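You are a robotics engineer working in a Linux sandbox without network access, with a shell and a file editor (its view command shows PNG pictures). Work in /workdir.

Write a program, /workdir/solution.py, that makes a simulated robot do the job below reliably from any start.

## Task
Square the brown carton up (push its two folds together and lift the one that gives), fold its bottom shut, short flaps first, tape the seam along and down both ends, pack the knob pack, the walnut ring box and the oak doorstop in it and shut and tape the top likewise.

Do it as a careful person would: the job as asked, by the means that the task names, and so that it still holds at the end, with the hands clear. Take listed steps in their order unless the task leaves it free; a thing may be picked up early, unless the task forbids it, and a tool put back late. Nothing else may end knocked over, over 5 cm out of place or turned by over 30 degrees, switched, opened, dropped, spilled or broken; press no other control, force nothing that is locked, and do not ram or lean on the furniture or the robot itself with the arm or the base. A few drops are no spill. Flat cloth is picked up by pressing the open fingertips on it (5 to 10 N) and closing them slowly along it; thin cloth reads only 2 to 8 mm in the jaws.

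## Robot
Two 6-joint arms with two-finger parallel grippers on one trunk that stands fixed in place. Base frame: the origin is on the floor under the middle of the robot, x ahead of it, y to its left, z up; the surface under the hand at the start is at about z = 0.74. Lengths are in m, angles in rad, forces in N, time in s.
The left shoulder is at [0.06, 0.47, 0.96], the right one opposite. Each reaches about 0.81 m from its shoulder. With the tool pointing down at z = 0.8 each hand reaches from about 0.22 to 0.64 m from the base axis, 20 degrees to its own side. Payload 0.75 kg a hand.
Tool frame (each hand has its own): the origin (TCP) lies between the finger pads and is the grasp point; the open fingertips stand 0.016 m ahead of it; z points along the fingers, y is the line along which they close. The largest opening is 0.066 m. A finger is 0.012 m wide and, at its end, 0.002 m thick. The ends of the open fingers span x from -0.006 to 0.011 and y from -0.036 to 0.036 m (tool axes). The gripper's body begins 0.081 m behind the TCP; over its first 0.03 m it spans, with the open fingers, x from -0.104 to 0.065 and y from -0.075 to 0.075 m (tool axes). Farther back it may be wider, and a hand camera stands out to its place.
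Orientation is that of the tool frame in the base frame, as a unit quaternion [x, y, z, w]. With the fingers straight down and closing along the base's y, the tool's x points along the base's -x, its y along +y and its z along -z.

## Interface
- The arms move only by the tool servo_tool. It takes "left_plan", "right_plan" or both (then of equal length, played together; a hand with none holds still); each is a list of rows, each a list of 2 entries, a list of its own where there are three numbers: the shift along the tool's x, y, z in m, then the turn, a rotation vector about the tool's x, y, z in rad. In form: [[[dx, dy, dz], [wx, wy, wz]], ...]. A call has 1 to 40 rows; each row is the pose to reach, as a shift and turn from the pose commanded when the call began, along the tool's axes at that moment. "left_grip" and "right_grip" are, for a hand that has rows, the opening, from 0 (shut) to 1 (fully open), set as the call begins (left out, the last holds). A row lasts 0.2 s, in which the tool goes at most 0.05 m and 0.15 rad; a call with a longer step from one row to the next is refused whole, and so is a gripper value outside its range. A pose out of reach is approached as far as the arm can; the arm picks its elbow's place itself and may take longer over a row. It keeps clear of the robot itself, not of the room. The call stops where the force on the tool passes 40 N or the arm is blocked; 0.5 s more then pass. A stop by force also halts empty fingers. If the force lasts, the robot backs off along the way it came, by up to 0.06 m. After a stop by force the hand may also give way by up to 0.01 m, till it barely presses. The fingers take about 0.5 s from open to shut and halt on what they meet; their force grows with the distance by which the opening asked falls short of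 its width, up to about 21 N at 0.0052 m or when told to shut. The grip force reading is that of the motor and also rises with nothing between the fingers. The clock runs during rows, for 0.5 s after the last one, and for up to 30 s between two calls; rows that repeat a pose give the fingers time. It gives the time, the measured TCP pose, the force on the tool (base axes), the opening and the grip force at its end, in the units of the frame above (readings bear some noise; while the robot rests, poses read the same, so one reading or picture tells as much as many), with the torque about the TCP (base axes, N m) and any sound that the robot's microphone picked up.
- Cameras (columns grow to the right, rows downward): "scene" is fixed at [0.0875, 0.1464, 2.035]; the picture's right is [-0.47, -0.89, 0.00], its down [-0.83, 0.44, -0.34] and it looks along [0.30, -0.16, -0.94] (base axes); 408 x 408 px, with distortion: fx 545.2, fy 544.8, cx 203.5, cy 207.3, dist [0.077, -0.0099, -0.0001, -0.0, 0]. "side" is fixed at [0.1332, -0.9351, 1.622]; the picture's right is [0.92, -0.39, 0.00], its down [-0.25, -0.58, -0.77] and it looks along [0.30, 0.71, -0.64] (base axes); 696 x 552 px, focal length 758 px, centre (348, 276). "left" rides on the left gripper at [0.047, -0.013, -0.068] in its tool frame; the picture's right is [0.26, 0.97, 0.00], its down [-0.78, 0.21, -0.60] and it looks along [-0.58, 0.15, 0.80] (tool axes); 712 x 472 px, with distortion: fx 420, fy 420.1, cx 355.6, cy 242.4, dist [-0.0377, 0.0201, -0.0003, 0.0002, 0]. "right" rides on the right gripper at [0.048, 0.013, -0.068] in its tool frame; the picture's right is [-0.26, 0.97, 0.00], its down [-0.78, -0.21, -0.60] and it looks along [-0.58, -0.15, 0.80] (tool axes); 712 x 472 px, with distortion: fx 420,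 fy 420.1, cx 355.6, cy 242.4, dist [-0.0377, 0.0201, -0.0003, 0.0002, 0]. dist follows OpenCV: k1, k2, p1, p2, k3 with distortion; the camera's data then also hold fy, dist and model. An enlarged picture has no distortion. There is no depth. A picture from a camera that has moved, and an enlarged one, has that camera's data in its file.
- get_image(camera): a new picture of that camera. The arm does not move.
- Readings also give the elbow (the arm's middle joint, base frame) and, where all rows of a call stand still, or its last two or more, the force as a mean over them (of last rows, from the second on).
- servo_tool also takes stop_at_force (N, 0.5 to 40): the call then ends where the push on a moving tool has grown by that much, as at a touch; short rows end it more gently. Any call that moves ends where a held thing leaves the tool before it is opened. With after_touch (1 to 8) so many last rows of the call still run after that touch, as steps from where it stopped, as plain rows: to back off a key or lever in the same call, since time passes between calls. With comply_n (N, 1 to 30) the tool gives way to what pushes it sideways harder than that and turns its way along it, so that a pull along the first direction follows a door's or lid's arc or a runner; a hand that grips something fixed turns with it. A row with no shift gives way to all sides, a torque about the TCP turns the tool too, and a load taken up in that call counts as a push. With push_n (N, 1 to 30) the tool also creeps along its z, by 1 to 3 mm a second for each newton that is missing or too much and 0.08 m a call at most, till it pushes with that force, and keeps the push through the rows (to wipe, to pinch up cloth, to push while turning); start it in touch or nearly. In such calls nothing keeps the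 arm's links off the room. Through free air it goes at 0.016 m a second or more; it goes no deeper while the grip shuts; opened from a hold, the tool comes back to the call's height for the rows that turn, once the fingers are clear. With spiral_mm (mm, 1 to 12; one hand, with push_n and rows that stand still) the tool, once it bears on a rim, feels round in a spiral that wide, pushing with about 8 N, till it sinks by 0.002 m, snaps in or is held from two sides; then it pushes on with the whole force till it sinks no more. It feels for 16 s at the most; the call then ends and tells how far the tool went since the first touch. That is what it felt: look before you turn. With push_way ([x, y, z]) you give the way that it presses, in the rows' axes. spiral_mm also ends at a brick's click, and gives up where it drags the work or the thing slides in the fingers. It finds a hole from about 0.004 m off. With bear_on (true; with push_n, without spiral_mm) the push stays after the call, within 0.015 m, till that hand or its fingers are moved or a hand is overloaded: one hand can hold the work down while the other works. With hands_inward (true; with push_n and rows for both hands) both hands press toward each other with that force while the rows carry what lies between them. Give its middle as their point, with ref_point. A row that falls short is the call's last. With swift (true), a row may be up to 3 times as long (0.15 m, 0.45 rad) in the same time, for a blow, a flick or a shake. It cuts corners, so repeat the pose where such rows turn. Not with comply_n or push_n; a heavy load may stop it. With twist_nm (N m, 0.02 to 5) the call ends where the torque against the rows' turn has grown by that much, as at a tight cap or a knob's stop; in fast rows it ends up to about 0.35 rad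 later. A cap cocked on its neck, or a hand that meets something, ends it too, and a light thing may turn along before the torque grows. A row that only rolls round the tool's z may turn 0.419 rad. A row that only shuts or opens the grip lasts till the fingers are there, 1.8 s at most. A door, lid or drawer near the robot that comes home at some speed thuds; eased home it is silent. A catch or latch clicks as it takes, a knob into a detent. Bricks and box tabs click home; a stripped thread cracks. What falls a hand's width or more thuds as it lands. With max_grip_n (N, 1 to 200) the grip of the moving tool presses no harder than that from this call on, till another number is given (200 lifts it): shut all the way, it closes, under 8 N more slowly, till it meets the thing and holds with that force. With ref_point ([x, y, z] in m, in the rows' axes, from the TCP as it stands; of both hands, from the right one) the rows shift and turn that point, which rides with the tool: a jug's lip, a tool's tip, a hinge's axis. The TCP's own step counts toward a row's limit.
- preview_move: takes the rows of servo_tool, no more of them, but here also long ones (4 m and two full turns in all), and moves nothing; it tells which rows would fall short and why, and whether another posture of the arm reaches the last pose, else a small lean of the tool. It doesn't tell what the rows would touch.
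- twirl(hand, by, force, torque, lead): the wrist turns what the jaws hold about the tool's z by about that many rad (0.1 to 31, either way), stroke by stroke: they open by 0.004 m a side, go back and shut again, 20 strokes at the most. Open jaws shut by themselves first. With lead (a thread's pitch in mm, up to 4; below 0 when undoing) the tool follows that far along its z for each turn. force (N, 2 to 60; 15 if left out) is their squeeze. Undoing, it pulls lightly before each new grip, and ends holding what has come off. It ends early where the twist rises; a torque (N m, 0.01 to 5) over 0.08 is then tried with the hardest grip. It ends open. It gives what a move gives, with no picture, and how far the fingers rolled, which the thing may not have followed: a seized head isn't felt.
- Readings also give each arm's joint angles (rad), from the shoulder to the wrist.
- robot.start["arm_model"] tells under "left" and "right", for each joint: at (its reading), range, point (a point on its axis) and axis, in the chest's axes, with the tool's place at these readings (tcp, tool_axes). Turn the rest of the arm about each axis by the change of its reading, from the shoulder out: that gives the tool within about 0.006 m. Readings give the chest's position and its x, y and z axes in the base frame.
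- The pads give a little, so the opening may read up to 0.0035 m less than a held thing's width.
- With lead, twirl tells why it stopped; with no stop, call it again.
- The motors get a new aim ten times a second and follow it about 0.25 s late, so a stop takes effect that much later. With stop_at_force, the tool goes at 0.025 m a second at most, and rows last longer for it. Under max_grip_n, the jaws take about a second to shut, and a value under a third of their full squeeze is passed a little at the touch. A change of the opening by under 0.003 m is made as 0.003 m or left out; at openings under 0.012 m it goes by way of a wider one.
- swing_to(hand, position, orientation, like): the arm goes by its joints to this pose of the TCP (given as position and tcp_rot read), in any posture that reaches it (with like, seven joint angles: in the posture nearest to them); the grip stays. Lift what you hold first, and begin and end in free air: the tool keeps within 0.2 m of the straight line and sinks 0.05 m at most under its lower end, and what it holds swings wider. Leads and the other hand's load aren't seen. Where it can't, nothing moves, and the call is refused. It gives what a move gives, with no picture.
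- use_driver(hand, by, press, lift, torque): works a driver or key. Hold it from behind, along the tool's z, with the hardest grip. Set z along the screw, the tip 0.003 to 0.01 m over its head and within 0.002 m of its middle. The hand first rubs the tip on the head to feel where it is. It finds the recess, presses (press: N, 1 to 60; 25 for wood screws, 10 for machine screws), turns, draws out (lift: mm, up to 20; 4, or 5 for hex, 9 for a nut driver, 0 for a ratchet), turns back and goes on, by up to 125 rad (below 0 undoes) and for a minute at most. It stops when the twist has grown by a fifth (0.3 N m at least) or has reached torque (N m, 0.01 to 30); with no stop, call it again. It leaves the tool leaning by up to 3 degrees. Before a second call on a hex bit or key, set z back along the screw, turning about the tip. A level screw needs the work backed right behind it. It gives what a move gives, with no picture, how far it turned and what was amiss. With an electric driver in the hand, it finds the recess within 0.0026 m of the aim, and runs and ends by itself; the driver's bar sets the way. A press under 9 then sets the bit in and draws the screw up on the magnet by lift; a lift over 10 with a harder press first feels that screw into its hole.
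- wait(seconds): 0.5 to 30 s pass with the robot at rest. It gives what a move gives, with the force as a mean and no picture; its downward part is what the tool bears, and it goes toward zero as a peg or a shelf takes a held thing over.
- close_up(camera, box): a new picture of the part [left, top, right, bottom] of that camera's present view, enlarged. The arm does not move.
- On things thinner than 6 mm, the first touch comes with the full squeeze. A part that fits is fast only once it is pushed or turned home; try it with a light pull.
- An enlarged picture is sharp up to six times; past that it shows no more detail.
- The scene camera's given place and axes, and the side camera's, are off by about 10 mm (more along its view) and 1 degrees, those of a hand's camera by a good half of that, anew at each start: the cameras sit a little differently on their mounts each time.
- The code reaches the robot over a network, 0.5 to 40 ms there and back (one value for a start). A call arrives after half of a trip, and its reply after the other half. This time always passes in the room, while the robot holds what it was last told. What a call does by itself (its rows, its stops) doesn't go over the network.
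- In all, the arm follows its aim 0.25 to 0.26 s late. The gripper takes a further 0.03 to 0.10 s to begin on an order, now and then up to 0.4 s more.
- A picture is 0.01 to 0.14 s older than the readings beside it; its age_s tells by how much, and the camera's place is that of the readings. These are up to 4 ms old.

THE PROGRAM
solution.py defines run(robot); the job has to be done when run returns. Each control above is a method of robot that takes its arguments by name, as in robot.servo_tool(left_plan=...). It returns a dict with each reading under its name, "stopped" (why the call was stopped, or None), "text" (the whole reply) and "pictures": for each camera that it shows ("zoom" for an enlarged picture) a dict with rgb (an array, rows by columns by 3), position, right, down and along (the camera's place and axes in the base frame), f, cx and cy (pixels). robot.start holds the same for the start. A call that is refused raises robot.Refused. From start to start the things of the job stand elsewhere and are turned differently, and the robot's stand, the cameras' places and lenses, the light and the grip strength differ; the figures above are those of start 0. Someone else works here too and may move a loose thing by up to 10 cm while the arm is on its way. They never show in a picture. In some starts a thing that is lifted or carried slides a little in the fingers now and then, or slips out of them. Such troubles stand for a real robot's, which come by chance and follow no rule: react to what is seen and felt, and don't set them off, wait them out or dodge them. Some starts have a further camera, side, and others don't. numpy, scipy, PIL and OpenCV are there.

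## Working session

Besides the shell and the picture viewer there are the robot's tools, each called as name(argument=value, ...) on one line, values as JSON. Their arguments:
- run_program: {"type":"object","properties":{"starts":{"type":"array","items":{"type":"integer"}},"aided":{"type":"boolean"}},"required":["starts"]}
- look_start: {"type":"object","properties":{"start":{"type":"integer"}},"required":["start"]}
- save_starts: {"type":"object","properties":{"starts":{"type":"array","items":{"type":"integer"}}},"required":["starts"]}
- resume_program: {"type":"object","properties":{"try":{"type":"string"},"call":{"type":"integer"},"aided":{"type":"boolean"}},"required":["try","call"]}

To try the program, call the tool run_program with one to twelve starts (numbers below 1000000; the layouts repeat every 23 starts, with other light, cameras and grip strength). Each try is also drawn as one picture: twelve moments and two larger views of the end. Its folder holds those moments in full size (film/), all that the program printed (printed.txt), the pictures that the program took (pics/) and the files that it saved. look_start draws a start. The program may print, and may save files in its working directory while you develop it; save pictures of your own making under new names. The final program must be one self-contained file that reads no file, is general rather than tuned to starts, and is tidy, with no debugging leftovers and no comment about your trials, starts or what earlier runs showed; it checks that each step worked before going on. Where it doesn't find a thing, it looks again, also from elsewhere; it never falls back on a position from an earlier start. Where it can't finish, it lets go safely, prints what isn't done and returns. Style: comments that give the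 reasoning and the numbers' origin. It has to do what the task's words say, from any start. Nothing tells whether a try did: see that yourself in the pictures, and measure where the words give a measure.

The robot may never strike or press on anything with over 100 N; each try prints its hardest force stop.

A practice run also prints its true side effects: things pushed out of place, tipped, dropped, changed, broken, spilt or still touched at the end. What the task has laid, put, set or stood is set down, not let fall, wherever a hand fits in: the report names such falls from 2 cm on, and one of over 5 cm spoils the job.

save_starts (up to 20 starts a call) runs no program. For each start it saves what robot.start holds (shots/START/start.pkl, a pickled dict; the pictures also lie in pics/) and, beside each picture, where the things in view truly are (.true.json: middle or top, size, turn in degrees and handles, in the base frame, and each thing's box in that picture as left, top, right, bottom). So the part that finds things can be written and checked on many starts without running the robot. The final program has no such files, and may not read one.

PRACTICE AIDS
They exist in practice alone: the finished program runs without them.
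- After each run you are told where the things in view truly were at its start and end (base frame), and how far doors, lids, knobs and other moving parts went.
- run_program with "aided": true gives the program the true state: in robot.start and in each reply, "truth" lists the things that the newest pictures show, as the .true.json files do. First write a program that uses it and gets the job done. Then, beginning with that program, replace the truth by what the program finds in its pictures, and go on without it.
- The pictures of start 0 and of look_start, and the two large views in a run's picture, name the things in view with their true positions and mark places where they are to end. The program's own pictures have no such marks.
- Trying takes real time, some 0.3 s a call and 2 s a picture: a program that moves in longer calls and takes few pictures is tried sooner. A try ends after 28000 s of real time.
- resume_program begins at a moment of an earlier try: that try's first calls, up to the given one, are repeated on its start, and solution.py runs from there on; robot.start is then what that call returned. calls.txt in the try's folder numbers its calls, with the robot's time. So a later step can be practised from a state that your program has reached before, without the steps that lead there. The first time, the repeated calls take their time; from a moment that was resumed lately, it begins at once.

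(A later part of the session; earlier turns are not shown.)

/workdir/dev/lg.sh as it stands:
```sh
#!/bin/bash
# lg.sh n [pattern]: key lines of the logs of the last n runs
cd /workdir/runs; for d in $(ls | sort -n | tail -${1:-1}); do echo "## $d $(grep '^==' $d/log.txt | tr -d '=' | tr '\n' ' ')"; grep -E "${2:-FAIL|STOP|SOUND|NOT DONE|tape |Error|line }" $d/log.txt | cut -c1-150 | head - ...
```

run_program(starts=[2,18,1,3,5,6], aided=true)

```text
start 2: the program ran to its end; ended at 1823 s after 1038 calls; force stops 3, the hardest at 57 N; side effects: parcel right is still touched; picture: runs/091_start2/film.png
truly, at the start (base frame, m): brown carton middle [0.352, -0.09, 0.742], turned -94.0 degrees; knob pack middle [0.533, 0.064, 0.756], turned 8.0 degrees; brown carton inside top [0.31, -0.087, 0.808], turned -94.0 degrees; walnut ring box middle [0.395, 0.084, 0.759], turned -30.0 degrees; oak doorstop middle [0.358, 0.196, 0.757], turned 122.0 degrees; brown carton left wall middle [0.354, -0.06, 0.748], turned to 2.0 degrees (shut 90.0, open 0.0); brown carton back wall middle [0.343, -0.219, 0.75], turned to 178.0 degrees (shut 90.0, open 0.0); brown carton left bottom flap middle [0.277, -0.054, 0.748], turned to 0.0 degrees (shut 90.0, open 0.0); brown carton front bottom flap middle [0.271, -0.084, 0.742], turned to 0.0 degrees (shut 90.0, open 0.0); brown carton back bottom flap middle [0.261, -0.214, 0.75], turned to 0.0 degrees (shut 90.0, open 0.0); brown carton left top flap middle [0.431, -0.065, 0.748], turned to 0.0 degrees (shut 90.0, open 0.0); brown carton front top flap middle [0.433, -0.096, 0.742], turned to 0.0 degrees (shut 90.0, open 0.0); brown carton right wall middle [0.34, -0.25, 0.744], turned to 2.0 degrees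 (shut 90.0, open 0.0); brown carton back top flap middle [0.424, -0.225, 0.75], turned to 0.0 degrees (shut 90.0, open 0.0); brown carton right bottom flap middle [0.263, -0.244, 0.744], turned to -0.0 degrees (shut 90.0, open 0.0); brown carton right top flap middle [0.418, -0.255, 0.744], turned to -0.0 degrees (shut 90.0, open 0.0)
truly, at the end (base frame, m): brown carton middle [0.253, -0.029, 0.79], turned 145.0 degrees; knob pack middle [0.328, -0.016, 0.763], turned 54.0 degrees; brown carton inside top [0.291, 0.025, 0.748], turned 145.0 degrees; walnut ring box middle [0.305, 0.053, 0.763], turned -36.0 degrees; oak doorstop middle [0.241, 0.055, 0.764], turned -122.0 degrees; red tape gun middle [0.433, -0.441, 0.769], turned 15.0 degrees
truly, parts that move: brown carton left wall turns from 90 (shut) to 0 (open) degrees: 2 at the start, 2 to 135 on the way, 87.9 at the end; brown carton back wall turns from 90 (shut) to 0 (open) degrees: 178 at the start, 45 to 178 on the way, 92.1 at the end; brown carton left bottom flap turns from 90 (shut) to 0 (open) degrees: 0 at the start, -10.5 to 147.8 on the way, 89.6 at the end; brown carton front bottom flap turns from 90 (shut) to 0 (open) degrees: 0 at the start, 0 to 90.4 on the way, 90 at the end; brown carton back bottom flap turns from 90 (shut) to 0 (open) degrees: 0 at the start, 0 to 90.4 on the way, 90 at the end; brown carton left top flap turns from 90 (shut) to 0 (open) degrees: 0 at the start, 0 to 145.3 on the way, 89.9 at the end; brown carton front top flap turns from 90 (shut) to 0 (open) degrees: 0 at the start, -1.2 to 90.4 on the way, 90.3 at the end; brown carton right wall turns from 90 (shut) to 0 (open) degrees: 2 at the start, 2 to 135 on the way, 87.9 at the end

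start 18: the program ran to its end; ended at 1593 s after 931 calls; force stops 0; side effects: none; picture: runs/091_start18/film.png
truly, at the start (base frame, m): brown carton middle [0.341, -0.097, 0.742], turned -21.0 degrees; knob pack middle [0.433, 0.049, 0.756], turned 142.0 degrees; brown carton inside top [0.326, -0.136, 0.808], turned -21.0 degrees; walnut ring box middle [0.32, 0.132, 0.759], turned 68.0 degrees; oak doorstop middle [0.469, 0.224, 0.757], turned -31.0 degrees; brown carton left top flap middle [0.342, -0.014, 0.748], turned to 0.0 degrees (shut 90.0, open 0.0); brown carton front top flap middle [0.371, -0.021, 0.742], turned to 0.0 degrees (shut 90.0, open 0.0); brown carton left bottom flap middle [0.285, -0.158, 0.748], turned to 0.0 degrees (shut 90.0, open 0.0); brown carton front bottom flap middle [0.312, -0.173, 0.742], turned to 0.0 degrees (shut 90.0, open 0.0); brown carton back top flap middle [0.492, -0.069, 0.75], turned to 0.0 degrees (shut 90.0, open 0.0); brown carton left wall middle [0.313, -0.086, 0.748], turned to 2.0 degrees (shut 90.0, open 0.0); brown carton back bottom flap middle [0.433, -0.22, 0.75], turned to 0.0 degrees (shut 90.0, open 0.0); brown carton back wall middle [0.462, -0.145, 0.75], turned to 178.0 degrees (shut 90.0, open 0.0); brown carton right bottom flap middle [0.462, -0.228, 0.744], turned to -0.0 degrees (shut 90.0, open 0.0); red tape gun middle [0.423, -0.367, 0.769], turned 3.0 degrees; carton leaflet middle [0.71, -0.093, 0.873], turned -87.0 degrees
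truly, at the end (base frame, m): brown carton middle [0.326, -0.09, 0.79], turned 144.0 degrees; knob pack middle [0.414, -0.058, 0.763], turned -124.0 degrees; brown carton inside top [0.365, -0.036, 0.748], turned 144.0 degrees; walnut ring box middle [0.341, -0.061, 0.764], turned -36.0 degrees; oak doorstop middle [0.316, -0.007, 0.764], turned -125.0 degrees; red tape gun middle [0.436, -0.363, 0.769], turned 4.0 degrees
truly, parts that move: brown carton left top flap turns from 90 (shut) to 0 (open) degrees: 0 at the start, 0 to 145.4 on the way, 89.9 at the end; brown carton front top flap turns from 90 (shut) to 0 (open) degrees: 0 at the start, -1.6 to 90.4 on the way, 90.3 at the end; brown carton left bottom flap turns from 90 (shut) to 0 (open) degrees: 0 at the start, -10.4 to 147.3 on the way, 89.6 at the end; brown carton front bottom flap turns from 90 (shut) to 0 (open) degrees: 0 at the start, 0 to 90.4 on the way, 90 at the end; brown carton back top flap turns from 90 (shut) to 0 (open) degrees: 0 at the start, -0.5 to 90.2 on the way, 90 at the end; brown carton left wall turns from 90 (shut) to 0 (open) degrees: 2 at the start, 2 to 135 on the way, 88.4 at the end; brown carton back bottom flap turns from 90 (shut) to 0 (open) degrees: 0 at the start, 0 to 90.4 on the way, 90 at the end; brown carton back wall turns from 90 (shut) to 0 (open) degrees: 178 at the start, 45 to 178 on the way, 91.6 at the end

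start 1: the program ran to its end; ended at 2850 s after 1481 calls; force stops 2, the hardest at 41 N; side effects: none; picture: runs/091_start1/film.png
truly, at the start (base frame, m): brown carton middle [0.457, -0.094, 0.742], turned -110.0 degrees; knob pack middle [0.571, 0.137, 0.756], turned 24.0 degrees; brown carton inside top [0.417, -0.079, 0.808], turned -110.0 degrees; walnut ring box middle [0.362, 0.078, 0.759], turned 71.0 degrees; oak doorstop middle [0.395, 0.205, 0.757], turned -154.0 degrees; brown carton back bottom flap middle [0.335, -0.187, 0.75], turned to 0.0 degrees (shut 90.0, open 0.0); brown carton back wall middle [0.412, -0.216, 0.75], turned to 178.0 degrees (shut 90.0, open 0.0); brown carton right bottom flap middle [0.329, -0.217, 0.744], turned to -0.0 degrees (shut 90.0, open 0.0); brown carton right wall middle [0.401, -0.244, 0.744], turned to 2.0 degrees (shut 90.0, open 0.0); brown carton left bottom flap middle [0.394, -0.039, 0.748], turned to 0.0 degrees (shut 90.0, open 0.0); brown carton back top flap middle [0.488, -0.244, 0.75], turned to 0.0 degrees (shut 90.0, open 0.0); brown carton front bottom flap middle [0.38, -0.066, 0.742], turned to 0.0 degrees (shut 90.0, open 0.0); brown carton right top flap middle [0.474, -0.271, 0.744], turned to -0.0 degrees (shut 90.0, open 0.0); brown carton left wall middle [0.467, -0.066, 0.748], turned to 2.0 degrees (shut 90.0, open 0.0); brown carton front top flap middle [0.533, -0.122, 0.742], turned to 0.0 degrees (shut 90.0, open 0.0); brown carton left top flap middle [0.54, -0.092, 0.748], turned to 0.0 degrees (shut 90.0, open 0.0)
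truly, at the end (base frame, m): brown carton middle [0.324, -0.088, 0.79], turned 144.0 degrees; knob pack middle [0.411, -0.06, 0.763], turned -125.0 degrees; brown carton inside top [0.364, -0.035, 0.748], turned 144.0 degrees; walnut ring box middle [0.382, -0.005, 0.762], turned 144.0 degrees; oak doorstop middle [0.315, -0.002, 0.764], turned -126.0 degrees; red tape gun middle [0.438, -0.413, 0.769], turned 15.0 degrees
truly, parts that move: brown carton back bottom flap turns from 90 (shut) to 0 (open) degrees: 0 at the start, 0 to 90.4 on the way, 90 at the end; brown carton back wall turns from 90 (shut) to 0 (open) degrees: 178 at the start, 45 to 178 on the way, 92.8 at the end; brown carton right bottom flap turns from 90 (shut) to 0 (open) degrees: -0 at the start, -12.6 to 148.3 on the way, 89.7 at the end; brown carton right wall turns from 90 (shut) to 0 (open) degrees: 2 at the start, 2 to 135 on the way, 87.2 at the end; brown carton left bottom flap turns from 90 (shut) to 0 (open) degrees: 0 at the start, -10.4 to 145.8 on the way, 89.7 at the end; brown carton back top flap turns from 90 (shut) to 0 (open) degrees: 0 at the start, -0.9 to 90.4 on the way, 90.4 at the end; brown carton front bottom flap turns from 90 (shut) to 0 (open) degrees: 0 at the start, -1.1 to 90.4 on the way, 90 at the end; brown carton right top flap turns from 90 (shut) to 0 (open) degrees: -0 at the start, -0.1 to 142.2 on the way, 90 at the end

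start 3: the program ran to its end; ended at 1425 s after 813 calls; force stops 0; side effects: none; picture: runs/091_start3/film.png
truly, at the start (base frame, m): brown carton middle [0.499, -0.115, 0.742], turned -101.0 degrees; knob pack middle [0.5, 0.044, 0.756], turned -12.0 degrees; brown carton inside top [0.458, -0.107, 0.808], turned -101.0 degrees; walnut ring box middle [0.314, 0.145, 0.759], turned -36.0 degrees; oak doorstop middle [0.473, 0.191, 0.757], turned 162.0 degrees; brown carton front bottom flap middle [0.42, -0.099, 0.742], turned to 0.0 degrees (shut 90.0, open 0.0); brown carton left bottom flap middle [0.429, -0.07, 0.748], turned to 0.0 degrees (shut 90.0, open 0.0); brown carton back bottom flap middle [0.394, -0.227, 0.75], turned to 0.0 degrees (shut 90.0, open 0.0); brown carton right bottom flap middle [0.392, -0.257, 0.744], turned to -0.0 degrees (shut 90.0, open 0.0); brown carton left wall middle [0.505, -0.086, 0.748], turned to 2.0 degrees (shut 90.0, open 0.0); brown carton back wall middle [0.474, -0.242, 0.75], turned to 178.0 degrees (shut 90.0, open 0.0); brown carton right wall middle [0.468, -0.272, 0.744], turned to 2.0 degrees (shut 90.0, open 0.0); brown carton left top flap middle [0.581, -0.101, 0.748], turned to 0.0 degrees (shut 90.0, open 0.0); brown carton front top flap middle [0.579, -0.131, 0.742], turned to 0.0 degrees (shut 90.0, open 0.0); brown carton back top flap middle [0.554, -0.258, 0.75], turned to 0.0 degrees (shut 90.0, open 0.0); red tape gun middle [0.467, -0.42, 0.769], turned 6.0 degrees
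truly, at the end (base frame, m): brown carton middle [0.318, -0.09, 0.79], turned 144.0 degrees; knob pack middle [0.395, -0.078, 0.763], turned -125.0 degrees; brown carton inside top [0.357, -0.037, 0.748], turned 144.0 degrees; walnut ring box middle [0.373, -0.006, 0.763], turned -41.0 degrees; oak doorstop middle [0.306, -0.009, 0.764], turned -125.0 degrees; red tape gun middle [0.472, -0.404, 0.769], turned 15.0 degrees
truly, parts that move: brown carton front bottom flap turns from 90 (shut) to 0 (open) degrees: 0 at the start, 0 to 90.4 on the way, 90 at the end; brown carton left bottom flap turns from 90 (shut) to 0 (open) degrees: 0 at the start, -10.7 to 147.3 on the way, 89.7 at the end; brown carton back bottom flap turns from 90 (shut) to 0 (open) degrees: 0 at the start, 0 to 90.4 on the way, 90 at the end; brown carton right bottom flap turns from 90 (shut) to 0 (open) degrees: -0 at the start, -12.6 to 147.6 on the way, 89.7 at the end; brown carton left wall turns from 90 (shut) to 0 (open) degrees: 2 at the start, 2 to 135 on the way, 87.3 at the end; brown carton back wall turns from 90 (shut) to 0 (open) degrees: 178 at the start, 45 to 178 on the way, 92.7 at the end; brown carton right wall turns from 90 (shut) to 0 (open) degrees: 2 at the start, 2 to 135 on the way, 87.3 at the end; brown carton left top flap turns from 90 (shut) to 0 (open) degrees: 0 at the start, 0 to 145.2 on the way, 89.8 at the end

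start 5: the program ran to its end; ended at 1698 s after 985 calls; force stops 1, the hardest at 40 N; side effects: none; picture: runs/091_start5/film.png
truly, at the start (base frame, m): brown carton middle [0.408, -0.118, 0.742], turned -118.0 degrees; knob pack middle [0.563, 0.187, 0.756], turned -176.0 degrees; brown carton inside top [0.371, -0.098, 0.808], turned -118.0 degrees; walnut ring box middle [0.391, 0.209, 0.759], turned -65.0 degrees; oak doorstop middle [0.446, 0.09, 0.757], turned 39.0 degrees; brown carton back wall middle [0.346, -0.232, 0.75], turned to 178.0 degrees (shut 90.0, open 0.0); brown carton back top flap middle [0.417, -0.271, 0.75], turned to 0.0 degrees (shut 90.0, open 0.0); brown carton back bottom flap middle [0.274, -0.194, 0.75], turned to 0.0 degrees (shut 90.0, open 0.0); brown carton left wall middle [0.422, -0.092, 0.748], turned to 2.0 degrees (shut 90.0, open 0.0); brown carton front top flap middle [0.479, -0.157, 0.742], turned to 0.0 degrees (shut 90.0, open 0.0); brown carton front bottom flap middle [0.336, -0.08, 0.742], turned to 0.0 degrees (shut 90.0, open 0.0); brown carton left top flap middle [0.49, -0.129, 0.748], turned to 0.0 degrees (shut 90.0, open 0.0); brown carton left bottom flap middle [0.354, -0.055, 0.748], turned to 0.0 degrees (shut 90.0, open 0.0); red tape gun middle [0.424, -0.414, 0.769], turned 10.0 degrees; carton leaflet middle [0.735, -0.159, 0.873], turned -93.0 degrees
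truly, at the end (base frame, m): brown carton middle [0.318, -0.089, 0.79], turned 143.0 degrees; knob pack middle [0.4, -0.078, 0.763], turned 52.0 degrees; brown carton inside top [0.359, -0.036, 0.748], turned 143.0 degrees; walnut ring box middle [0.379, -0.009, 0.764], turned 52.0 degrees; oak doorstop middle [0.316, 0.002, 0.764], turned 54.0 degrees; red tape gun middle [0.434, -0.401, 0.769], turned 16.0 degrees
truly, parts that move: brown carton back wall turns from 90 (shut) to 0 (open) degrees: 178 at the start, 45 to 178 on the way, 87.7 at the end; brown carton back top flap turns from 90 (shut) to 0 (open) degrees: 0 at the start, -1.1 to 90.4 on the way, 90.4 at the end; brown carton back bottom flap turns from 90 (shut) to 0 (open) degrees: 0 at the start, -1.5 to 90.4 on the way, 90 at the end; brown carton left wall turns from 90 (shut) to 0 (open) degrees: 2 at the start, 2 to 135 on the way, 92.3 at the end; brown carton front top flap turns from 90 (shut) to 0 (open) degrees: 0 at the start, -1.3 to 90.4 on the way, 90.2 at the end; brown carton front bottom flap turns from 90 (shut) to 0 (open) degrees: 0 at the start, -0.9 to 90.4 on the way, 90 at the end; brown carton left top flap turns from 90 (shut) to 0 (open) degrees: 0 at the start, 0 to 145.3 on the way, 90 at the end; brown carton left bottom flap turns from 90 (shut) to 0 (open) degrees: 0 at the start, -10.2 to 147.7 on the way, 89.7 at the end

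start 6: the program ran to its end; ended at 591 s after 315 calls; force stops 2, the hardest at 47 N; side effects: none; picture: runs/091_start6/film.png
truly, at the start (base frame, m): brown carton middle [0.321, -0.143, 0.742], turned -101.0 degrees; knob pack middle [0.517, -0.065, 0.756], turned -52.0 degrees; brown carton inside top [0.28, -0.135, 0.808], turned -101.0 degrees; walnut ring box middle [0.358, 0.026, 0.759], turned 142.0 degrees; oak doorstop middle [0.488, 0.101, 0.757], turned -169.0 degrees; brown carton back top flap middle [0.376, -0.286, 0.75], turned to 0.0 degrees (shut 90.0, open 0.0); brown carton back wall middle [0.297, -0.271, 0.75], turned to 178.0 degrees (shut 90.0, open 0.0); brown carton left bottom flap middle [0.251, -0.099, 0.748], turned to 0.0 degrees (shut 90.0, open 0.0); brown carton left wall middle [0.327, -0.114, 0.748], turned to 2.0 degrees (shut 90.0, open 0.0); brown carton front bottom flap middle [0.241, -0.128, 0.742], turned to 0.0 degrees (shut 90.0, open 0.0); brown carton front top flap middle [0.401, -0.159, 0.742], turned to 0.0 degrees (shut 90.0, open 0.0); brown carton back bottom flap middle [0.217, -0.255, 0.75], turned to 0.0 degrees (shut 90.0, open 0.0); brown carton left top flap middle [0.403, -0.128, 0.748], turned to 0.0 degrees (shut 90.0, open 0.0); red tape gun middle [0.415, -0.544, 0.769], turned 15.0 degrees; carton leaflet middle [0.706, -0.254, 0.873], turned -90.0 degrees
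truly, at the end (base frame, m): brown carton middle [0.386, -0.07, 0.742], turned -93.0 degrees; knob pack middle [0.538, -0.364, 0.756], turned -1.0 degrees; brown carton inside top [0.344, -0.069, 0.808], turned -93.0 degrees; walnut ring box middle [0.559, -0.442, 0.759], turned -152.0 degrees; oak doorstop middle [0.55, 0.081, 0.757], turned -62.0 degrees; red tape gun middle [0.415, -0.544, 0.769], turned 15.0 degrees
truly, parts that move: brown carton back top flap turns from 90 (shut) to 0 (open) degrees: 0 at the start, 0 to 0 on the way, 0 at the end; brown carton back wall turns from 90 (shut) to 0 (open) degrees: 178 at the start, 45 to 178 on the way, 94.1 at the end; brown carton left bottom flap turns from 90 (shut) to 0 (open) degrees: 0 at the start, 0 to 0 on the way, 0 at the end; brown carton left wall turns from 90 (shut) to 0 (open) degrees: 2 at the start, 2 to 135 on the way, 85.9 at the end; brown carton front bottom flap turns from 90 (shut) to 0 (open) degrees: 0 at the start, 0 to 0.1 on the way, 0.1 at the end; brown carton front top flap turns from 90 (shut) to 0 (open) degrees: 0 at the start, 0 to 0.1 on the way, 0.1 at the end; brown carton back bottom flap turns from 90 (shut) to 0 (open) degrees: 0 at the start, 0 to 0 on the way, 0 at the end; brown carton left top flap turns from 90 (shut) to 0 (open) degrees: 0 at the start, 0 to 0 on the way, 0 at the end
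```

```bash
cd /workdir; dev/lg.sh 6 "FAIL|STOP|SOUND|NOT DONE|tape [01]|Error|line " 22
```

```text
## 091_start1  cal 49  survey 90  square 262  stand 292  bottom 460  over 494  knob 557  doorstop 1243  ring 1287  top 1480 
223 STOP stopped in row 2 (left hand): the force on the tool passed its limit at 41 N (the readings are from after the 
223 FAIL square_up>square>fold : stopped in row 2 (left hand): the force on the tool passed its limit at 41 N (the readings are from 
460 tape 1.00 [60. 60.]
607 FAIL set_aside>pick>close_in : the oak doorstop is not where the hands go for it
650 FAIL set_aside>pick>close_in : the oak doorstop is not where the hands go for it
692 FAIL set_aside>pick>close_in : the oak doorstop is not where the hands go for it
695 FAIL pack>pick>close_in>plan>choose>rearrange : the items cannot be put where they are needed
716 FAIL set_aside>pick>close_in : the oak doorstop is not where the hands go for it
756 FAIL set_aside>pick>close_in : the oak doorstop is not where the hands go for it
796 FAIL set_aside>pick>close_in : the oak doorstop is not where the hands go for it
799 FAIL pack>pick>close_in>plan>choose>rearrange : the items cannot be put where they are needed
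820 FAIL set_aside>pick>close_in : the oak doorstop is not where the hands go for it
1161 FAIL set_aside>pick>close_in : the oak doorstop is not where the hands go for it
1176 FAIL set_aside>pick : the walnut ring box is not held squarely
1457 STOP stopped in row 2 (right hand): the force on the tool passed its limit at 40 N (the readings are from after the
1457 FAIL shut>tidy_gun>put_gun_back>settle : stopped in row 2 (right hand): the force on the tool passed its limit at 40 N (the readings are from
1480 tape 1.00 [70. 70.]
## 091_start18  cal 55  survey 90  square 270  stand 297  bottom 474  over 509  knob 559  doorstop 634  ring 670  top 930 
474 tape 1.00 [60. 60.]
741 FAIL shut>fold_long_flaps>fold_along : the flaps jam
930 tape 1.00 [70. 65.]
## 091_start2  cal 53  survey 88  square 217  stand 243  bottom 400  over 437  knob 518  doorstop 584  ring 617 
400 tape 1.00 [60. 60.]
776 FAIL shut>lay_tape>roll>check_gun : the tape gun is not in the hand
786 STOP stopped in row 19 (right hand): the force on the tool passed its limit at 57 N (the readings are from after th
786 FAIL let_go let_go>put_gun_back>settle>move>play stopped in row 19 (right hand): the force on the tool passed its limit at 57 N (the readings are 
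898 FAIL shut>lay_tape>roll>check_gun : the tape gun is not in the hand
908 STOP stopped in row 19 (right hand): the force on the tool passed its limit at 44 N (the readings are from after th
908 FAIL let_go let_go>put_gun_back>settle>move>play stopped in row 19 (right hand): the force on the tool passed its limit at 44 N (the readings are 
1017 FAIL shut>lay_tape>roll>check_gun : the tape gun is not in the hand
1027 STOP stopped in row 19 (right hand): the force on the tool passed its limit at 52 N (the readings are from after th
1027 FAIL let_go let_go>put_gun_back>settle>move>play stopped in row 19 (right hand): the force on the tool passed its limit at 52 N (the readings are
NOT DONE top
## 091_start3  cal 52  survey 87  square 228  stand 254  bottom 460  over 496  knob 562  doorstop 594  ring 635  top 812 
346 STOP stopped in row 7 (right hand): the held thing left the tool; the commanded pose is now the measured one
346 FAIL shut>take_gun>settle : stopped in row 7 (right hand): the held thing left the tool; the commanded pose is now the measured 
460 tape 1.00 [60. 35.]
812 tape 1.00 [70. 70.]
## 091_start5  cal 56  survey 91  square 233  stand 259  bottom 618  over 652  knob 730  doorstop 773  ring 814  top 984 
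364 STOP stopped in row 7 (right hand): the held thing left the tool; the commanded pose is now the measured one
364 FAIL shut>take_gun>settle : stopped in row 7 (right hand): the held thing left the tool; the commanded pose is now the measured 
474 FAIL shut>lay_tape>roll>check_gun : the tape gun is not in the hand
484 STOP stopped in row 19 (right hand): the force on the tool passed its limit at 40 N (the readings are from after th
484 FAIL let_go let_go>put_gun_back>settle>move>play stopped in row 19 (right hand): the force on the tool passed its limit at 40 N (the readings are 
618 tape 1.00 [30. 40.]
984 tape 1.00 [70. 60.]
## 091_start6  cal 46  survey 81  square 258 
149 STOP stopped in row 4 (right hand): the force on the tool passed its limit at 47 N (the readings are from after the
149 FAIL square_up>drag>settle : stopped in row 4 (right hand): the force on the tool passed its limit at 47 N (the readings are from
166 STOP stopped in row 4 (right hand): the force on the tool passed its limit at 40 N (the readings are from after the
166 FAIL square_up>drag>settle : stopped in row 4 (right hand): the force on the tool passed its limit at 40 N (the readings are from
277 FAIL stand_up>close_in>plan>push_out>close_in : the carton is not where the hands go for it
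295 FAIL stand_up>close_in>plan>push_out>close_in : the carton is not where the hands go for it
313 FAIL stand_up>close_in>plan>push_out>close_in : the carton is not where the hands go for it
NOT DONE stand
```

```bash
cd /workdir; cat src/f_items.py src/g_square.py
```

```text
# ------------------------------------------------------------------------------------ moving items

WORK = np.array([0.37, -0.03])      # where both hands reach all of the standing carton
# What the standing carton takes up as it is turned there, and the hands' bulky sides as they turn it over.
STANDING_ROOM = [place(on_table(*WORK), solid) for solid in (
    cylinder(0, 0, 125, (0, 160)), block((-50, 50), (150, 215), (0, 160)), block((-50, 50), (-215, -150), (0, 160)))]
PACK_TILT = 24      # lifts the hand's bulky side over the carton's standing flap

# A way to take an item: the arm, and the hand's pose in the item's frame.
Way = namedtuple("Way", "arm grip")


class Handler(Watcher):
    """Picks the items up and sets them aside."""

    def survey(self):
        """Finds everything, and which part of the table is there to set things on."""
        for thing in (self.carton, self.gun, *self.items):
            self.find(thing)
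        self.park()
        # The things have been laid out well clear of the stands.
        self.left.far = self.right.far = far = max(self.left.far, np.vstack(self.others(None))[:, 0].max() + 0.025)
        x, y, _ = Plan.points().T.swapaxes(1, 2)
        self.table = self.table_top(self.overview()) & (x > 0.282) & (x < far - 0.009) & (y > self.gun.state[1])
        for arm in self.arms:
            self.feel_table(arm)
        self.solve()

    def table_top(self, view):
        """The cells of the grey surface that runs on from between the things without a sharp edge; its shadows are soft."""
        points = Plan.points()
        pixels = view.project(points)
        steps = cv2.morphologyEx(np.dstack([view.light, view.warm]), cv2.MORPH_GRADIENT, np.ones((3, 3))).max(2)
        light, warm, step = sample(view.light, pixels, -9.0), sample(view.warm, pixels), sample(steps, pixels)
        bare = (light > -0.7) & (light < 0.25) & (np.abs(warm) < 0.2) & (step < 0.15)
        _, parts = cv2.connectedComponents(cv2.morphologyEx(np.uint8(bare), cv2.MORPH_OPEN, np.ones((7, 7))))
        feet = np.vstack(self.others(None))
        between = Plan.covered([np.array([thing.pose[:3, 3] for thing in (self.carton, self.gun, *self.items)])])
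        return Plan.covered([np.vstack([feet, points[np.isin(parts, parts[between]) & (parts > 0)]])], 1.0)

    def feel_table(self, arm):
        """Lowers the shut hand on a bare spot until it stays behind, which ties the heights of arm and camera to the table."""
        spots = Plan.points()[self.table & ~Plan.covered(self.others(None), 1.0, 0.035)]
        spots = (shift(*spot) @ DOWN for spot in spots[np.argsort(norm(spots - (*WORK, TABLE), axis=1))])
        spot = next(spot for spot in spots if norm(arm.wrist(spot)) < arm.REACH - 0.02)
        self.approach({arm: [shift(z=0.1) @ spot, spot]}, grip=0.0)
        self.move({arm: shift(z=0.025) @ spot})
        self.learn([arm])
        self.move({arm: shift(z=0.008) @ spot}, step=0.006)
        while arm.pose[2, 3] - arm.goal[2, 3] < 0.006:
            if arm.goal[2, 3] < TABLE - 0.03:
                raise Failed("the table is not felt")
            self.rise([arm], -0.004)
        self.touches.append((arm, arm.joints, inv(arm.nominal(arm.joints)) @ arm.reading))
        self.debug("felt %.4f" % arm.pose[2, 3])
        self.rise([arm], 0.1)
        self.park(arm)

    @staticmethod
    def over(hand):
        """A pose short of a grip, from which the hand's camera sees what is to be gripped."""
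        return shift(z=0.03) @ hand @ shift(0.02, 0, -0.05)

    def in_the_way_of(self, item, *more):
        """Heights over the table, each with the cells in which something reaches up to it."""
        solids = self.others(item) + list(more)
        return [(high, Plan.covered([s for s in solids if low < s[:, 2].max() - TABLE <= high], 1.0))
                for low, high in ((0.015, 0.042), (0.042, 0.065), (0.065, 0.18))]

    def can_work(self, arm, hand, item, blocked):
        """Whether the arm gets down to a grip on the table, with room for the opened fingers."""
        if norm(arm.wrist(hand)) > arm.REACH - 0.005:
            return False
        solids = [np.vstack(ends) for ends in zip(hand_at(hand, item.opening), hand_at(self.over(hand), item.opening))]
        if any(cells.any() and (Plan.covered(solids, height) & cells).any() for height, cells in blocked):
            return False
        posture = arm.posture_for([hand, self.over(hand)])
        return posture is not None and posture[4] > 0 and arm.stays_clear([posture], TABLE + 0.003)

    def ways(self, item, pose, blocked, leans):
        """The ways to take an item at a pose: those that serve for packing, and others for each of the leans.

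        A hand that tilts along the item, or leans a little across it, reaches farther.
        """
        grips = [item.grip(turn, item.off_centre, PACK_TILT) for turn in range(0, 360, item.period)]
        for lean, tilt, turn in itertools.product(leans, (20, 0, 45, -20, -45), range(0, 360, min(item.period, 180))):
            along = 0.03 * cos(turn) if item.period == 360 else -0.8 * item.off_centre * tilt / 45
            grips.append(item.grip(turn, along, tilt, lean))
        return (Way(arm, grip) for grip, arm in itertools.product(grips, self.arms)
                if self.can_work(arm, pose @ grip, item, blocked))

    def free_spots(self, item, zones):
        """Poses for the item on the table, outside the zones and clear of all else; the remotest first."""
        gun = place(self.gun.pose, np.vstack([*GUN_SHAPE, ROLLER]))
        taken = [Plan.covered(self.others(item), 1.0, 0.018), Plan.covered([gun], 1.0, 0.045), *zones]
        free, points, spots = np.uint8(self.table & ~np.any(taken, axis=0)), Plan.points(), []
        for yaw in range(0, 360, 30):
            corners = place(turn_z(yaw), item.shape()[0])[:, :2] / Plan.CELL + 17
            footprint = cv2.fillConvexPoly(np.zeros((35, 35), np.uint8), cv2.convexHull(np.int32(corners + 0.5)), 1)
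            spots += [(x, y, yaw) for x, y, _ in points[::3, ::2][cv2.erode(free, footprint)[::3, ::2] > 0]]
        return [on_table(*spot) for spot in sorted(spots, key=lambda spot: -spot[0] - abs(spot[1]))]

    def plan_move(self, item, zones):
        """A way and a spot outside the first zone, and as many more as can be; if possible one to pack the item from.

        Where no arm reaches both the item and such a spot, it is a spot from which the other arm can go on.
        """
        def moves(start, spots, leans):
            ways = list(self.ways(item, start, now, leans))
            return ((way, spot) for spot in spots for way in ways if self.can_work(way.arm, spot @ way.grip, item, now))

        now, later = self.in_the_way_of(item), self.in_the_way_of(item, STANDING_ROOM[0])
        midway = self.free_spots(item, [])
        midway.sort(key=lambda spot: norm(spot[:2, 3] - (0.3, -0.1 * np.sign(item.state[1]))))
        demands = [(zones[:count], leans) for count in range(len(zones), 0, -1) for leans in ((), (0,))]
        for outside, leans in demands or [([], ())]:
            goals = [spot for spot in self.free_spots(item, outside)[::2] if any(self.ways(item, spot, later, leans))]
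            relays = (move for move in itertools.islice(moves(item.pose, midway, (0, 15, -15)), 0, 300, 30)
                      if any(moves(move[1], goals, (0,))))
            direct = itertools.chain(moves(item.pose, goals, (0,)), moves(item.pose, goals, (15, -15)))
            if move := next(direct, None) or next(relays, None):
                return move
        raise Failed(f"there is no room for the {item.name}")

    def seat(self, arm, grip, shape, field, views, swivels=(0,)):
        """Sees how a thing sits in the fingers, where it may slide and swivel. Returns that grip and how well it fits."""
        def solids(x):
            return [place(arm.pose @ motion(x[:3], x[3:]) @ inv(grip), solid) for solid in shape]

        spread = np.array([0.005, 0.001, 0.005, 0.02, 0.07, 0.02])
        found, support, _ = max((fit(views, field, solids, np.radians([0, 0, 0, 0, swivel, 0]), spread)
                                 for swivel in swivels), key=lambda result: result[1])
        self.debug("seat", found, support, (views, solids(found), arm.pose))
        grip = grip @ inv(motion(found[:3], found[3:])) if support > 0.55 else grip
        arm.load = [place(inv(grip), solid) for solid in shape]
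        return grip, support

    def check_hold(self, arm, item, grip):
        if arm.width < 0.012:
            raise Failed(f"the {item.name} is not in the hand")
        return self.seat(arm, grip, item.shape(), item.field, [self.hand_view(arm)])[0]

    def pick(self, item, choose):
        """Takes the item up as choose() has it, which returns a way and a place; returns arm, grip and that place."""
        def plan():
            chosen[:] = way, _ = choose()
            hand = item.pose @ way.grip
            return {way.arm: [self.over(hand), hand]}

        chosen = []
        self.close_in(item, plan, by_hand=True, grip=item.opening / FULL_OPEN)
        (arm, grip), target = chosen
        hand = item.pose @ grip
        self.settle({arm: shift(z=0.028) @ hand}, step=0.015)
        self.settle({arm: hand}, step=0.01, within=0.0025)
        self.grip([arm], 0)
        item.seen = False
        arm.load = [place(inv(grip), solid) for solid in item.shape()]
        arm.put_back = partial(self.set_down, arm, item, grip, item.pose)
        self.move({arm: [shift(z=0.025) @ hand, self.over(hand)]}, step=0.015)
        if abs(arm.width - item.width) > 0.008:
            raise Failed(f"the {item.name} is not held squarely")
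        self.check_hold(arm, item, grip)
        return arm, grip, target

    def set_down(self, arm, item, grip, spot):
        self.approach({arm: [self.over(spot @ grip), spot @ grip]}, hold=2)
        self.learn([arm])
        seat = self.check_hold(arm, item, grip)
        # What has swivelled in the fingers is levelled by the table.
        hand = shift(*(spot @ seat)[:3, 3] - (spot @ grip)[:3, 3]) @ spot @ grip
        self.settle({arm: shift(z=0.025) @ hand}, within=0.003)
        self.settle({arm: hand}, step=0.008, within=0.003)
        self.grip([arm], item.opening)
        arm.load = []
        item.state, item.seen = np.r_[spot[:2, 3], yaw_of(spot)], True
        self.move({arm: [shift(z=0.025) @ hand, self.over(hand)]})
        self.park(arm)

    def set_aside(self, item, zones):
        self.find(item)
        arm, grip, spot = self.pick(item, lambda: self.plan_move(item, zones))
        self.set_down(arm, item, grip, spot)

    def rearrange(self, misplaced, zones):
        """Sets items aside until none is misplaced. Where one cannot be moved, its neighbour makes room for the hand."""
        stuck = []
        for _ in range(10):
            for item in self.items:
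                self.find(item)
            if not any(map(misplaced, self.items)):
                return
            # From left to right, as the room on the left is scarce and only the left arm reaches it.
            item = min(filter(misplaced, self.items), key=lambda item: (stuck.count(item), -item.state[1]))
            neighbours = sorted(self.items, key=lambda other: norm(other.state[:2] - item.state[:2]))[1:]
            if stuck.count(item) > len(neighbours) + 1:
                break
            if item in stuck and neighbours:
                self.succeeds(self.set_aside, neighbours[(stuck.count(item) - 1) % len(neighbours)],
                              [Plan.covered(item.solids(), margin=0.11), *zones])
            if not self.succeeds(self.set_aside, item, zones):
                stuck.append(item)
        raise Failed("the items cannot be put where they are needed")

    def make_room(self, needed, *later):
        """Clears the items from under the solids of the next step, and if possible from those of later ones."""
        crowded = Plan.covered(needed, margin=0.008)
        self.rearrange(lambda item: (Plan.covered(item.solids()) & crowded).any(),
                       [Plan.covered(solids, margin=0.016) for solids in (needed, *later, STANDING_ROOM)])


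# ------------------------------------------------------------------------------------ squaring up

TUBE_X = 0.45       # nearer in, the wrists meet the robot's stand when they take the lying carton


class Squarer(Handler):
    """Turns the flat carton into a tube that stands bottom up."""

    def find_flat(self):
        """The outline is the same after half a turn, but the dark slots between the flaps lie off the middle."""
        self.find(self.carton)
        view = self.close_view(self.carton, self.carton.state)
        light = np.where(view.mask(view.hidden), 1.0, view.light)
        xs, ys = np.meshgrid(np.linspace(-0.038, -0.02, 19), np.r_[-0.105:-0.06:0.005, 0.06:0.105:0.005])
        slots = [view.project(place(self.carton.pose @ turn_z(turn), np.dstack([xs, ys, 0 * xs + 0.008])))
                 for turn in (0, 180)]
        dark = [np.minimum(sample(light, pixels).min(1), 0).mean() for pixels in slots]
        self.carton.state[2] = wrap(self.carton.state[2] + 180 * np.argmin(dark))

    def fold_hands(self, flat, angle=0.0, gap=0.0, lift=0.0, left_lean=18):
        """The shut fingertips on the two folds, with the right one swung up by an angle about its wall's crease.

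        A tip that rests on the table has its leading corner 3 mm up at a lean of 18 degrees, and 6 mm at 36.
        So the left one meets only the lower layer and the right one the upper, and the squeeze parts them.
        """
        frame, wall = flat @ turn_z(90), 0.127
        left = shift(0, HALF_FLAT + gap, 0.0099 * sin(left_lean) + lift) @ self.left.leaning(left_lean, -90)
        right = (shift(0, wall - HALF_FLAT - wall * cos(angle) - gap, 0.0099 * sin(36) + wall * sin(angle) + lift)
                 @ self.right.leaning(36, -90))
        return {self.left: frame @ left @ shift(x=0.0014), self.right: frame @ right @ shift(x=0.0014)}

    def squaring_room(self, flat):
        """The solids that the carton and the hands take up on the table from squaring to standing."""
        poses = [*self.fold_hands(flat, gap=0.025).values(), *self.fold_hands(flat).values(),
                 self.fold_hands(flat, gap=0.03, left_lean=45)[self.left]]
        tube = on_table(TUBE_X, flat[1, 3] + HALF_FLAT - HALF_LENGTH, -90)
        return ([solid for pose in poses for solid in hand_at(pose, 0)] + [place(flat, solid) for solid in FLAT_SHAPE]
                + [np.vstack([place(tube, lying_shape(90)[0]), place(on_table(*WORK, -90), standing_shape(WALL, 0)[0])])])

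    def squaring_place(self):
        """As far to the right as the left arm and the tape gun allow, which leaves the most room for the items."""
        gun = Plan.covered(self.gun.solids(), 1.0, 0.012)
        for y in np.arange(-0.21, 0, 0.01):
            if not (Plan.covered(self.squaring_room(on_table(0.385, y, -90)), 0.064) & gun).any():
                break
        return on_table(0.385, y, -90)

    def drag_path(self, target):
        """Up to a quarter turn toward the target. Large turns are made midway between the stand, leaflet and gun."""
        x, y, yaw = self.carton.state
        turn = np.clip(wrap(yaw_of(target) - yaw), -90, 90)
        stops = [self.carton.pose, on_table(*target[:2, 3], yaw + turn)]
        if abs(turn) > 30:
            y = max(target[1, 3], np.vstack(self.gun.solids())[:, 1].max() + 0.21)
            stops[1:1] = on_table(0.41, y, yaw), on_table(0.41, y, yaw + turn)
        return stops[:1] + interpolate({0: stops[0]}, {0: stops[1:]}, 0.02, 0.1)[0]

    def drag_hands(self, path, height):
        """Both hands' ways with their fingertips on the carton, as near to its middle as the arms reach."""
        middle = path[len(path) // 2]
        for x, y in sorted(itertools.product((0, -0.02, -0.04, -0.06), (0, 0.02, 0.04, 0.06, -0.02, -0.04)), key=norm):
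            spots = {arm: place(inv(middle), middle[:3, 3] + (x, y + arm.side * 0.075, 0)) for arm in self.arms}
            hands = {arm: [shift(*place(pose, spot)) @ turn_z(arm.side * 30) @ arm.leaning(30, -90) for pose in path]
                     for arm, spot in spots.items()}
            if all(np.all(np.abs(spots[arm][:2]) < (0.145, 0.1)) and norm(arm.wrist(shift(z=0.08) @ pose)) < arm.REACH - 0.008
                   for arm in self.arms for pose in hands[arm]):
                return {arm: [shift(z=height) @ pose for pose in hands[arm]] for arm in self.arms}
        raise Failed("the flat carton is out of reach")

    def drag(self):
        """Slides the flat carton under two fingertips until its folds face the hands."""
        def plan():
            self.find_flat()
            path = self.drag_path(target)
            self.make_room([place(pose, solid) for pose in path for solid in FLAT_SHAPE], self.squaring_room(target))
            return {arm: [shift(z=0.07) @ poses[0]] + poses for arm, poses in self.drag_hands(path, 0.012).items()}

        for _ in range(5):
            self.find_flat()
            target = self.squaring_place()
            if np.all(np.less(distance(self.carton.pose, target), (0.012, 0.08))):
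                return self.make_room(self.squaring_room(self.carton.pose))
            self.close_in(self.carton, plan, grip=0.0)
            paths, press = self.drag_hands(self.drag_path(target), 0.012), {arm: (0, 0, -4) for arm in self.arms}
            self.settle({arm: shift(z=0.015) @ path[0] for arm, path in paths.items()}, within=0.004)
            self.move({arm: path[0] for arm, path in paths.items()}, step=0.006, push=press)
            self.settle(paths, within=0.004, axes=LEVEL, step=0.015, push=press)
            for arm in self.arms:
                arm.lead[:2] = 0    # or the hands would drag the carton on as they ease off
            self.stay(self.arms, hold=0)
            self.rise(self.arms, 0.07, step=0.015)
            self.carton.state[:] = *self.drag_path(target)[-1][:2, 3], yaw_of(self.drag_path(target)[-1])
            self.park()
        raise Failed("the flat carton does not slide into place")

    def square(self):
        """Pushes the two folds together and lifts the right one, on past square, as the creases spring back."""
        left, right, flat = self.left, self.right, self.carton
        self.close_in(flat, lambda: {arm: [self.fold_hands(flat.pose, gap=0.025, lift=0.08)[arm], pose]
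                                     for arm, pose in self.fold_hands(flat.pose).items()}, grip=0.0)
        self.settle(self.fold_hands(flat.pose, gap=0.02, lift=0.015), step=0.015)
        if not self.glance(flat, glimpse=True):
            raise Failed("the flat carton is not between the hands")
        frame = (flat.pose @ turn_z(90))[:3, :3]

        def fold(angles, squeeze, lift, **pose):
            """The squeeze acts from fold to fold, the lift along the right fold's arc."""
            chord = np.array([0, 0.195 + 0.127 * cos(angles[-1]), -0.127 * sin(angles[-1])])
            force = squeeze * chord / norm(chord) + lift * np.array([0, sin(angles[-1]), cos(angles[-1])])
            poses = [self.fold_hands(flat.pose, angle, **pose) for angle in angles]
            self.move({arm: [hands[arm] for hands in poses] for arm in self.arms}, step=0.008,
                      push={right: frame @ force, left: frame @ (0, -force[1], -1.5)})
            self.debug(angles[-1])

        # The tips come down close to the folds, as they would dig in if they slid far over the table.
        self.settle(self.fold_hands(flat.pose, gap=0.007, lift=0.012), axes=LEVEL, step=0.005)
        self.settle(self.fold_hands(flat.pose, gap=0.007, lift=0.004), step=0.004)
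        self.settle(self.fold_hands(flat.pose, gap=0.007, lift=-0.001), 0.0025, np.eye(3)[2:], step=0.003)
        fold([0], 10, -1)
        fold([0], 18, 3)
        fold([5, 10, 15], 18, 7)
        fold([25, 35, 45], 9, 6)
        if abs(norm(left.pose[:3, 3] - right.pose[:3, 3]) - 0.298) > 0.01:
            raise Failed("the fold did not give")
        fold([55], 6, 4, left_lean=45)
        fold([65, 75, 85, 95, 105], 3, 4, left_lean=45)
        self.move({left: [self.fold_hands(flat.pose, gap=0.03, left_lean=45)[left],
                          self.fold_hands(flat.pose, gap=0.12, lift=0.1, left_lean=45)[left]]})
        for angles, down in (([115, 125, 135, 145], 6), ([130, 115, 100, 85, 70], 0)):
            self.move({right: [self.fold_hands(flat.pose, angle)[right] for angle in angles]}, step=0.008, hold=5,
                      push={right: (0, 0, -down)})
            self.debug(angles[-1])
        self.move({right: shift(0, -0.03, 0.06) @ right.goal})
        self.carton = Thing("carton", lying_shape, 180, (*place(flat.pose, (0.0985 - HALF_FLAT, 0, 0))[:2], flat.state[2], 85), [8])
        self.carton.seen = True
        self.park()
        self.find(self.carton)
        if self.carton.state[3] < 72:
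            raise Failed("the carton has sprung back")
```

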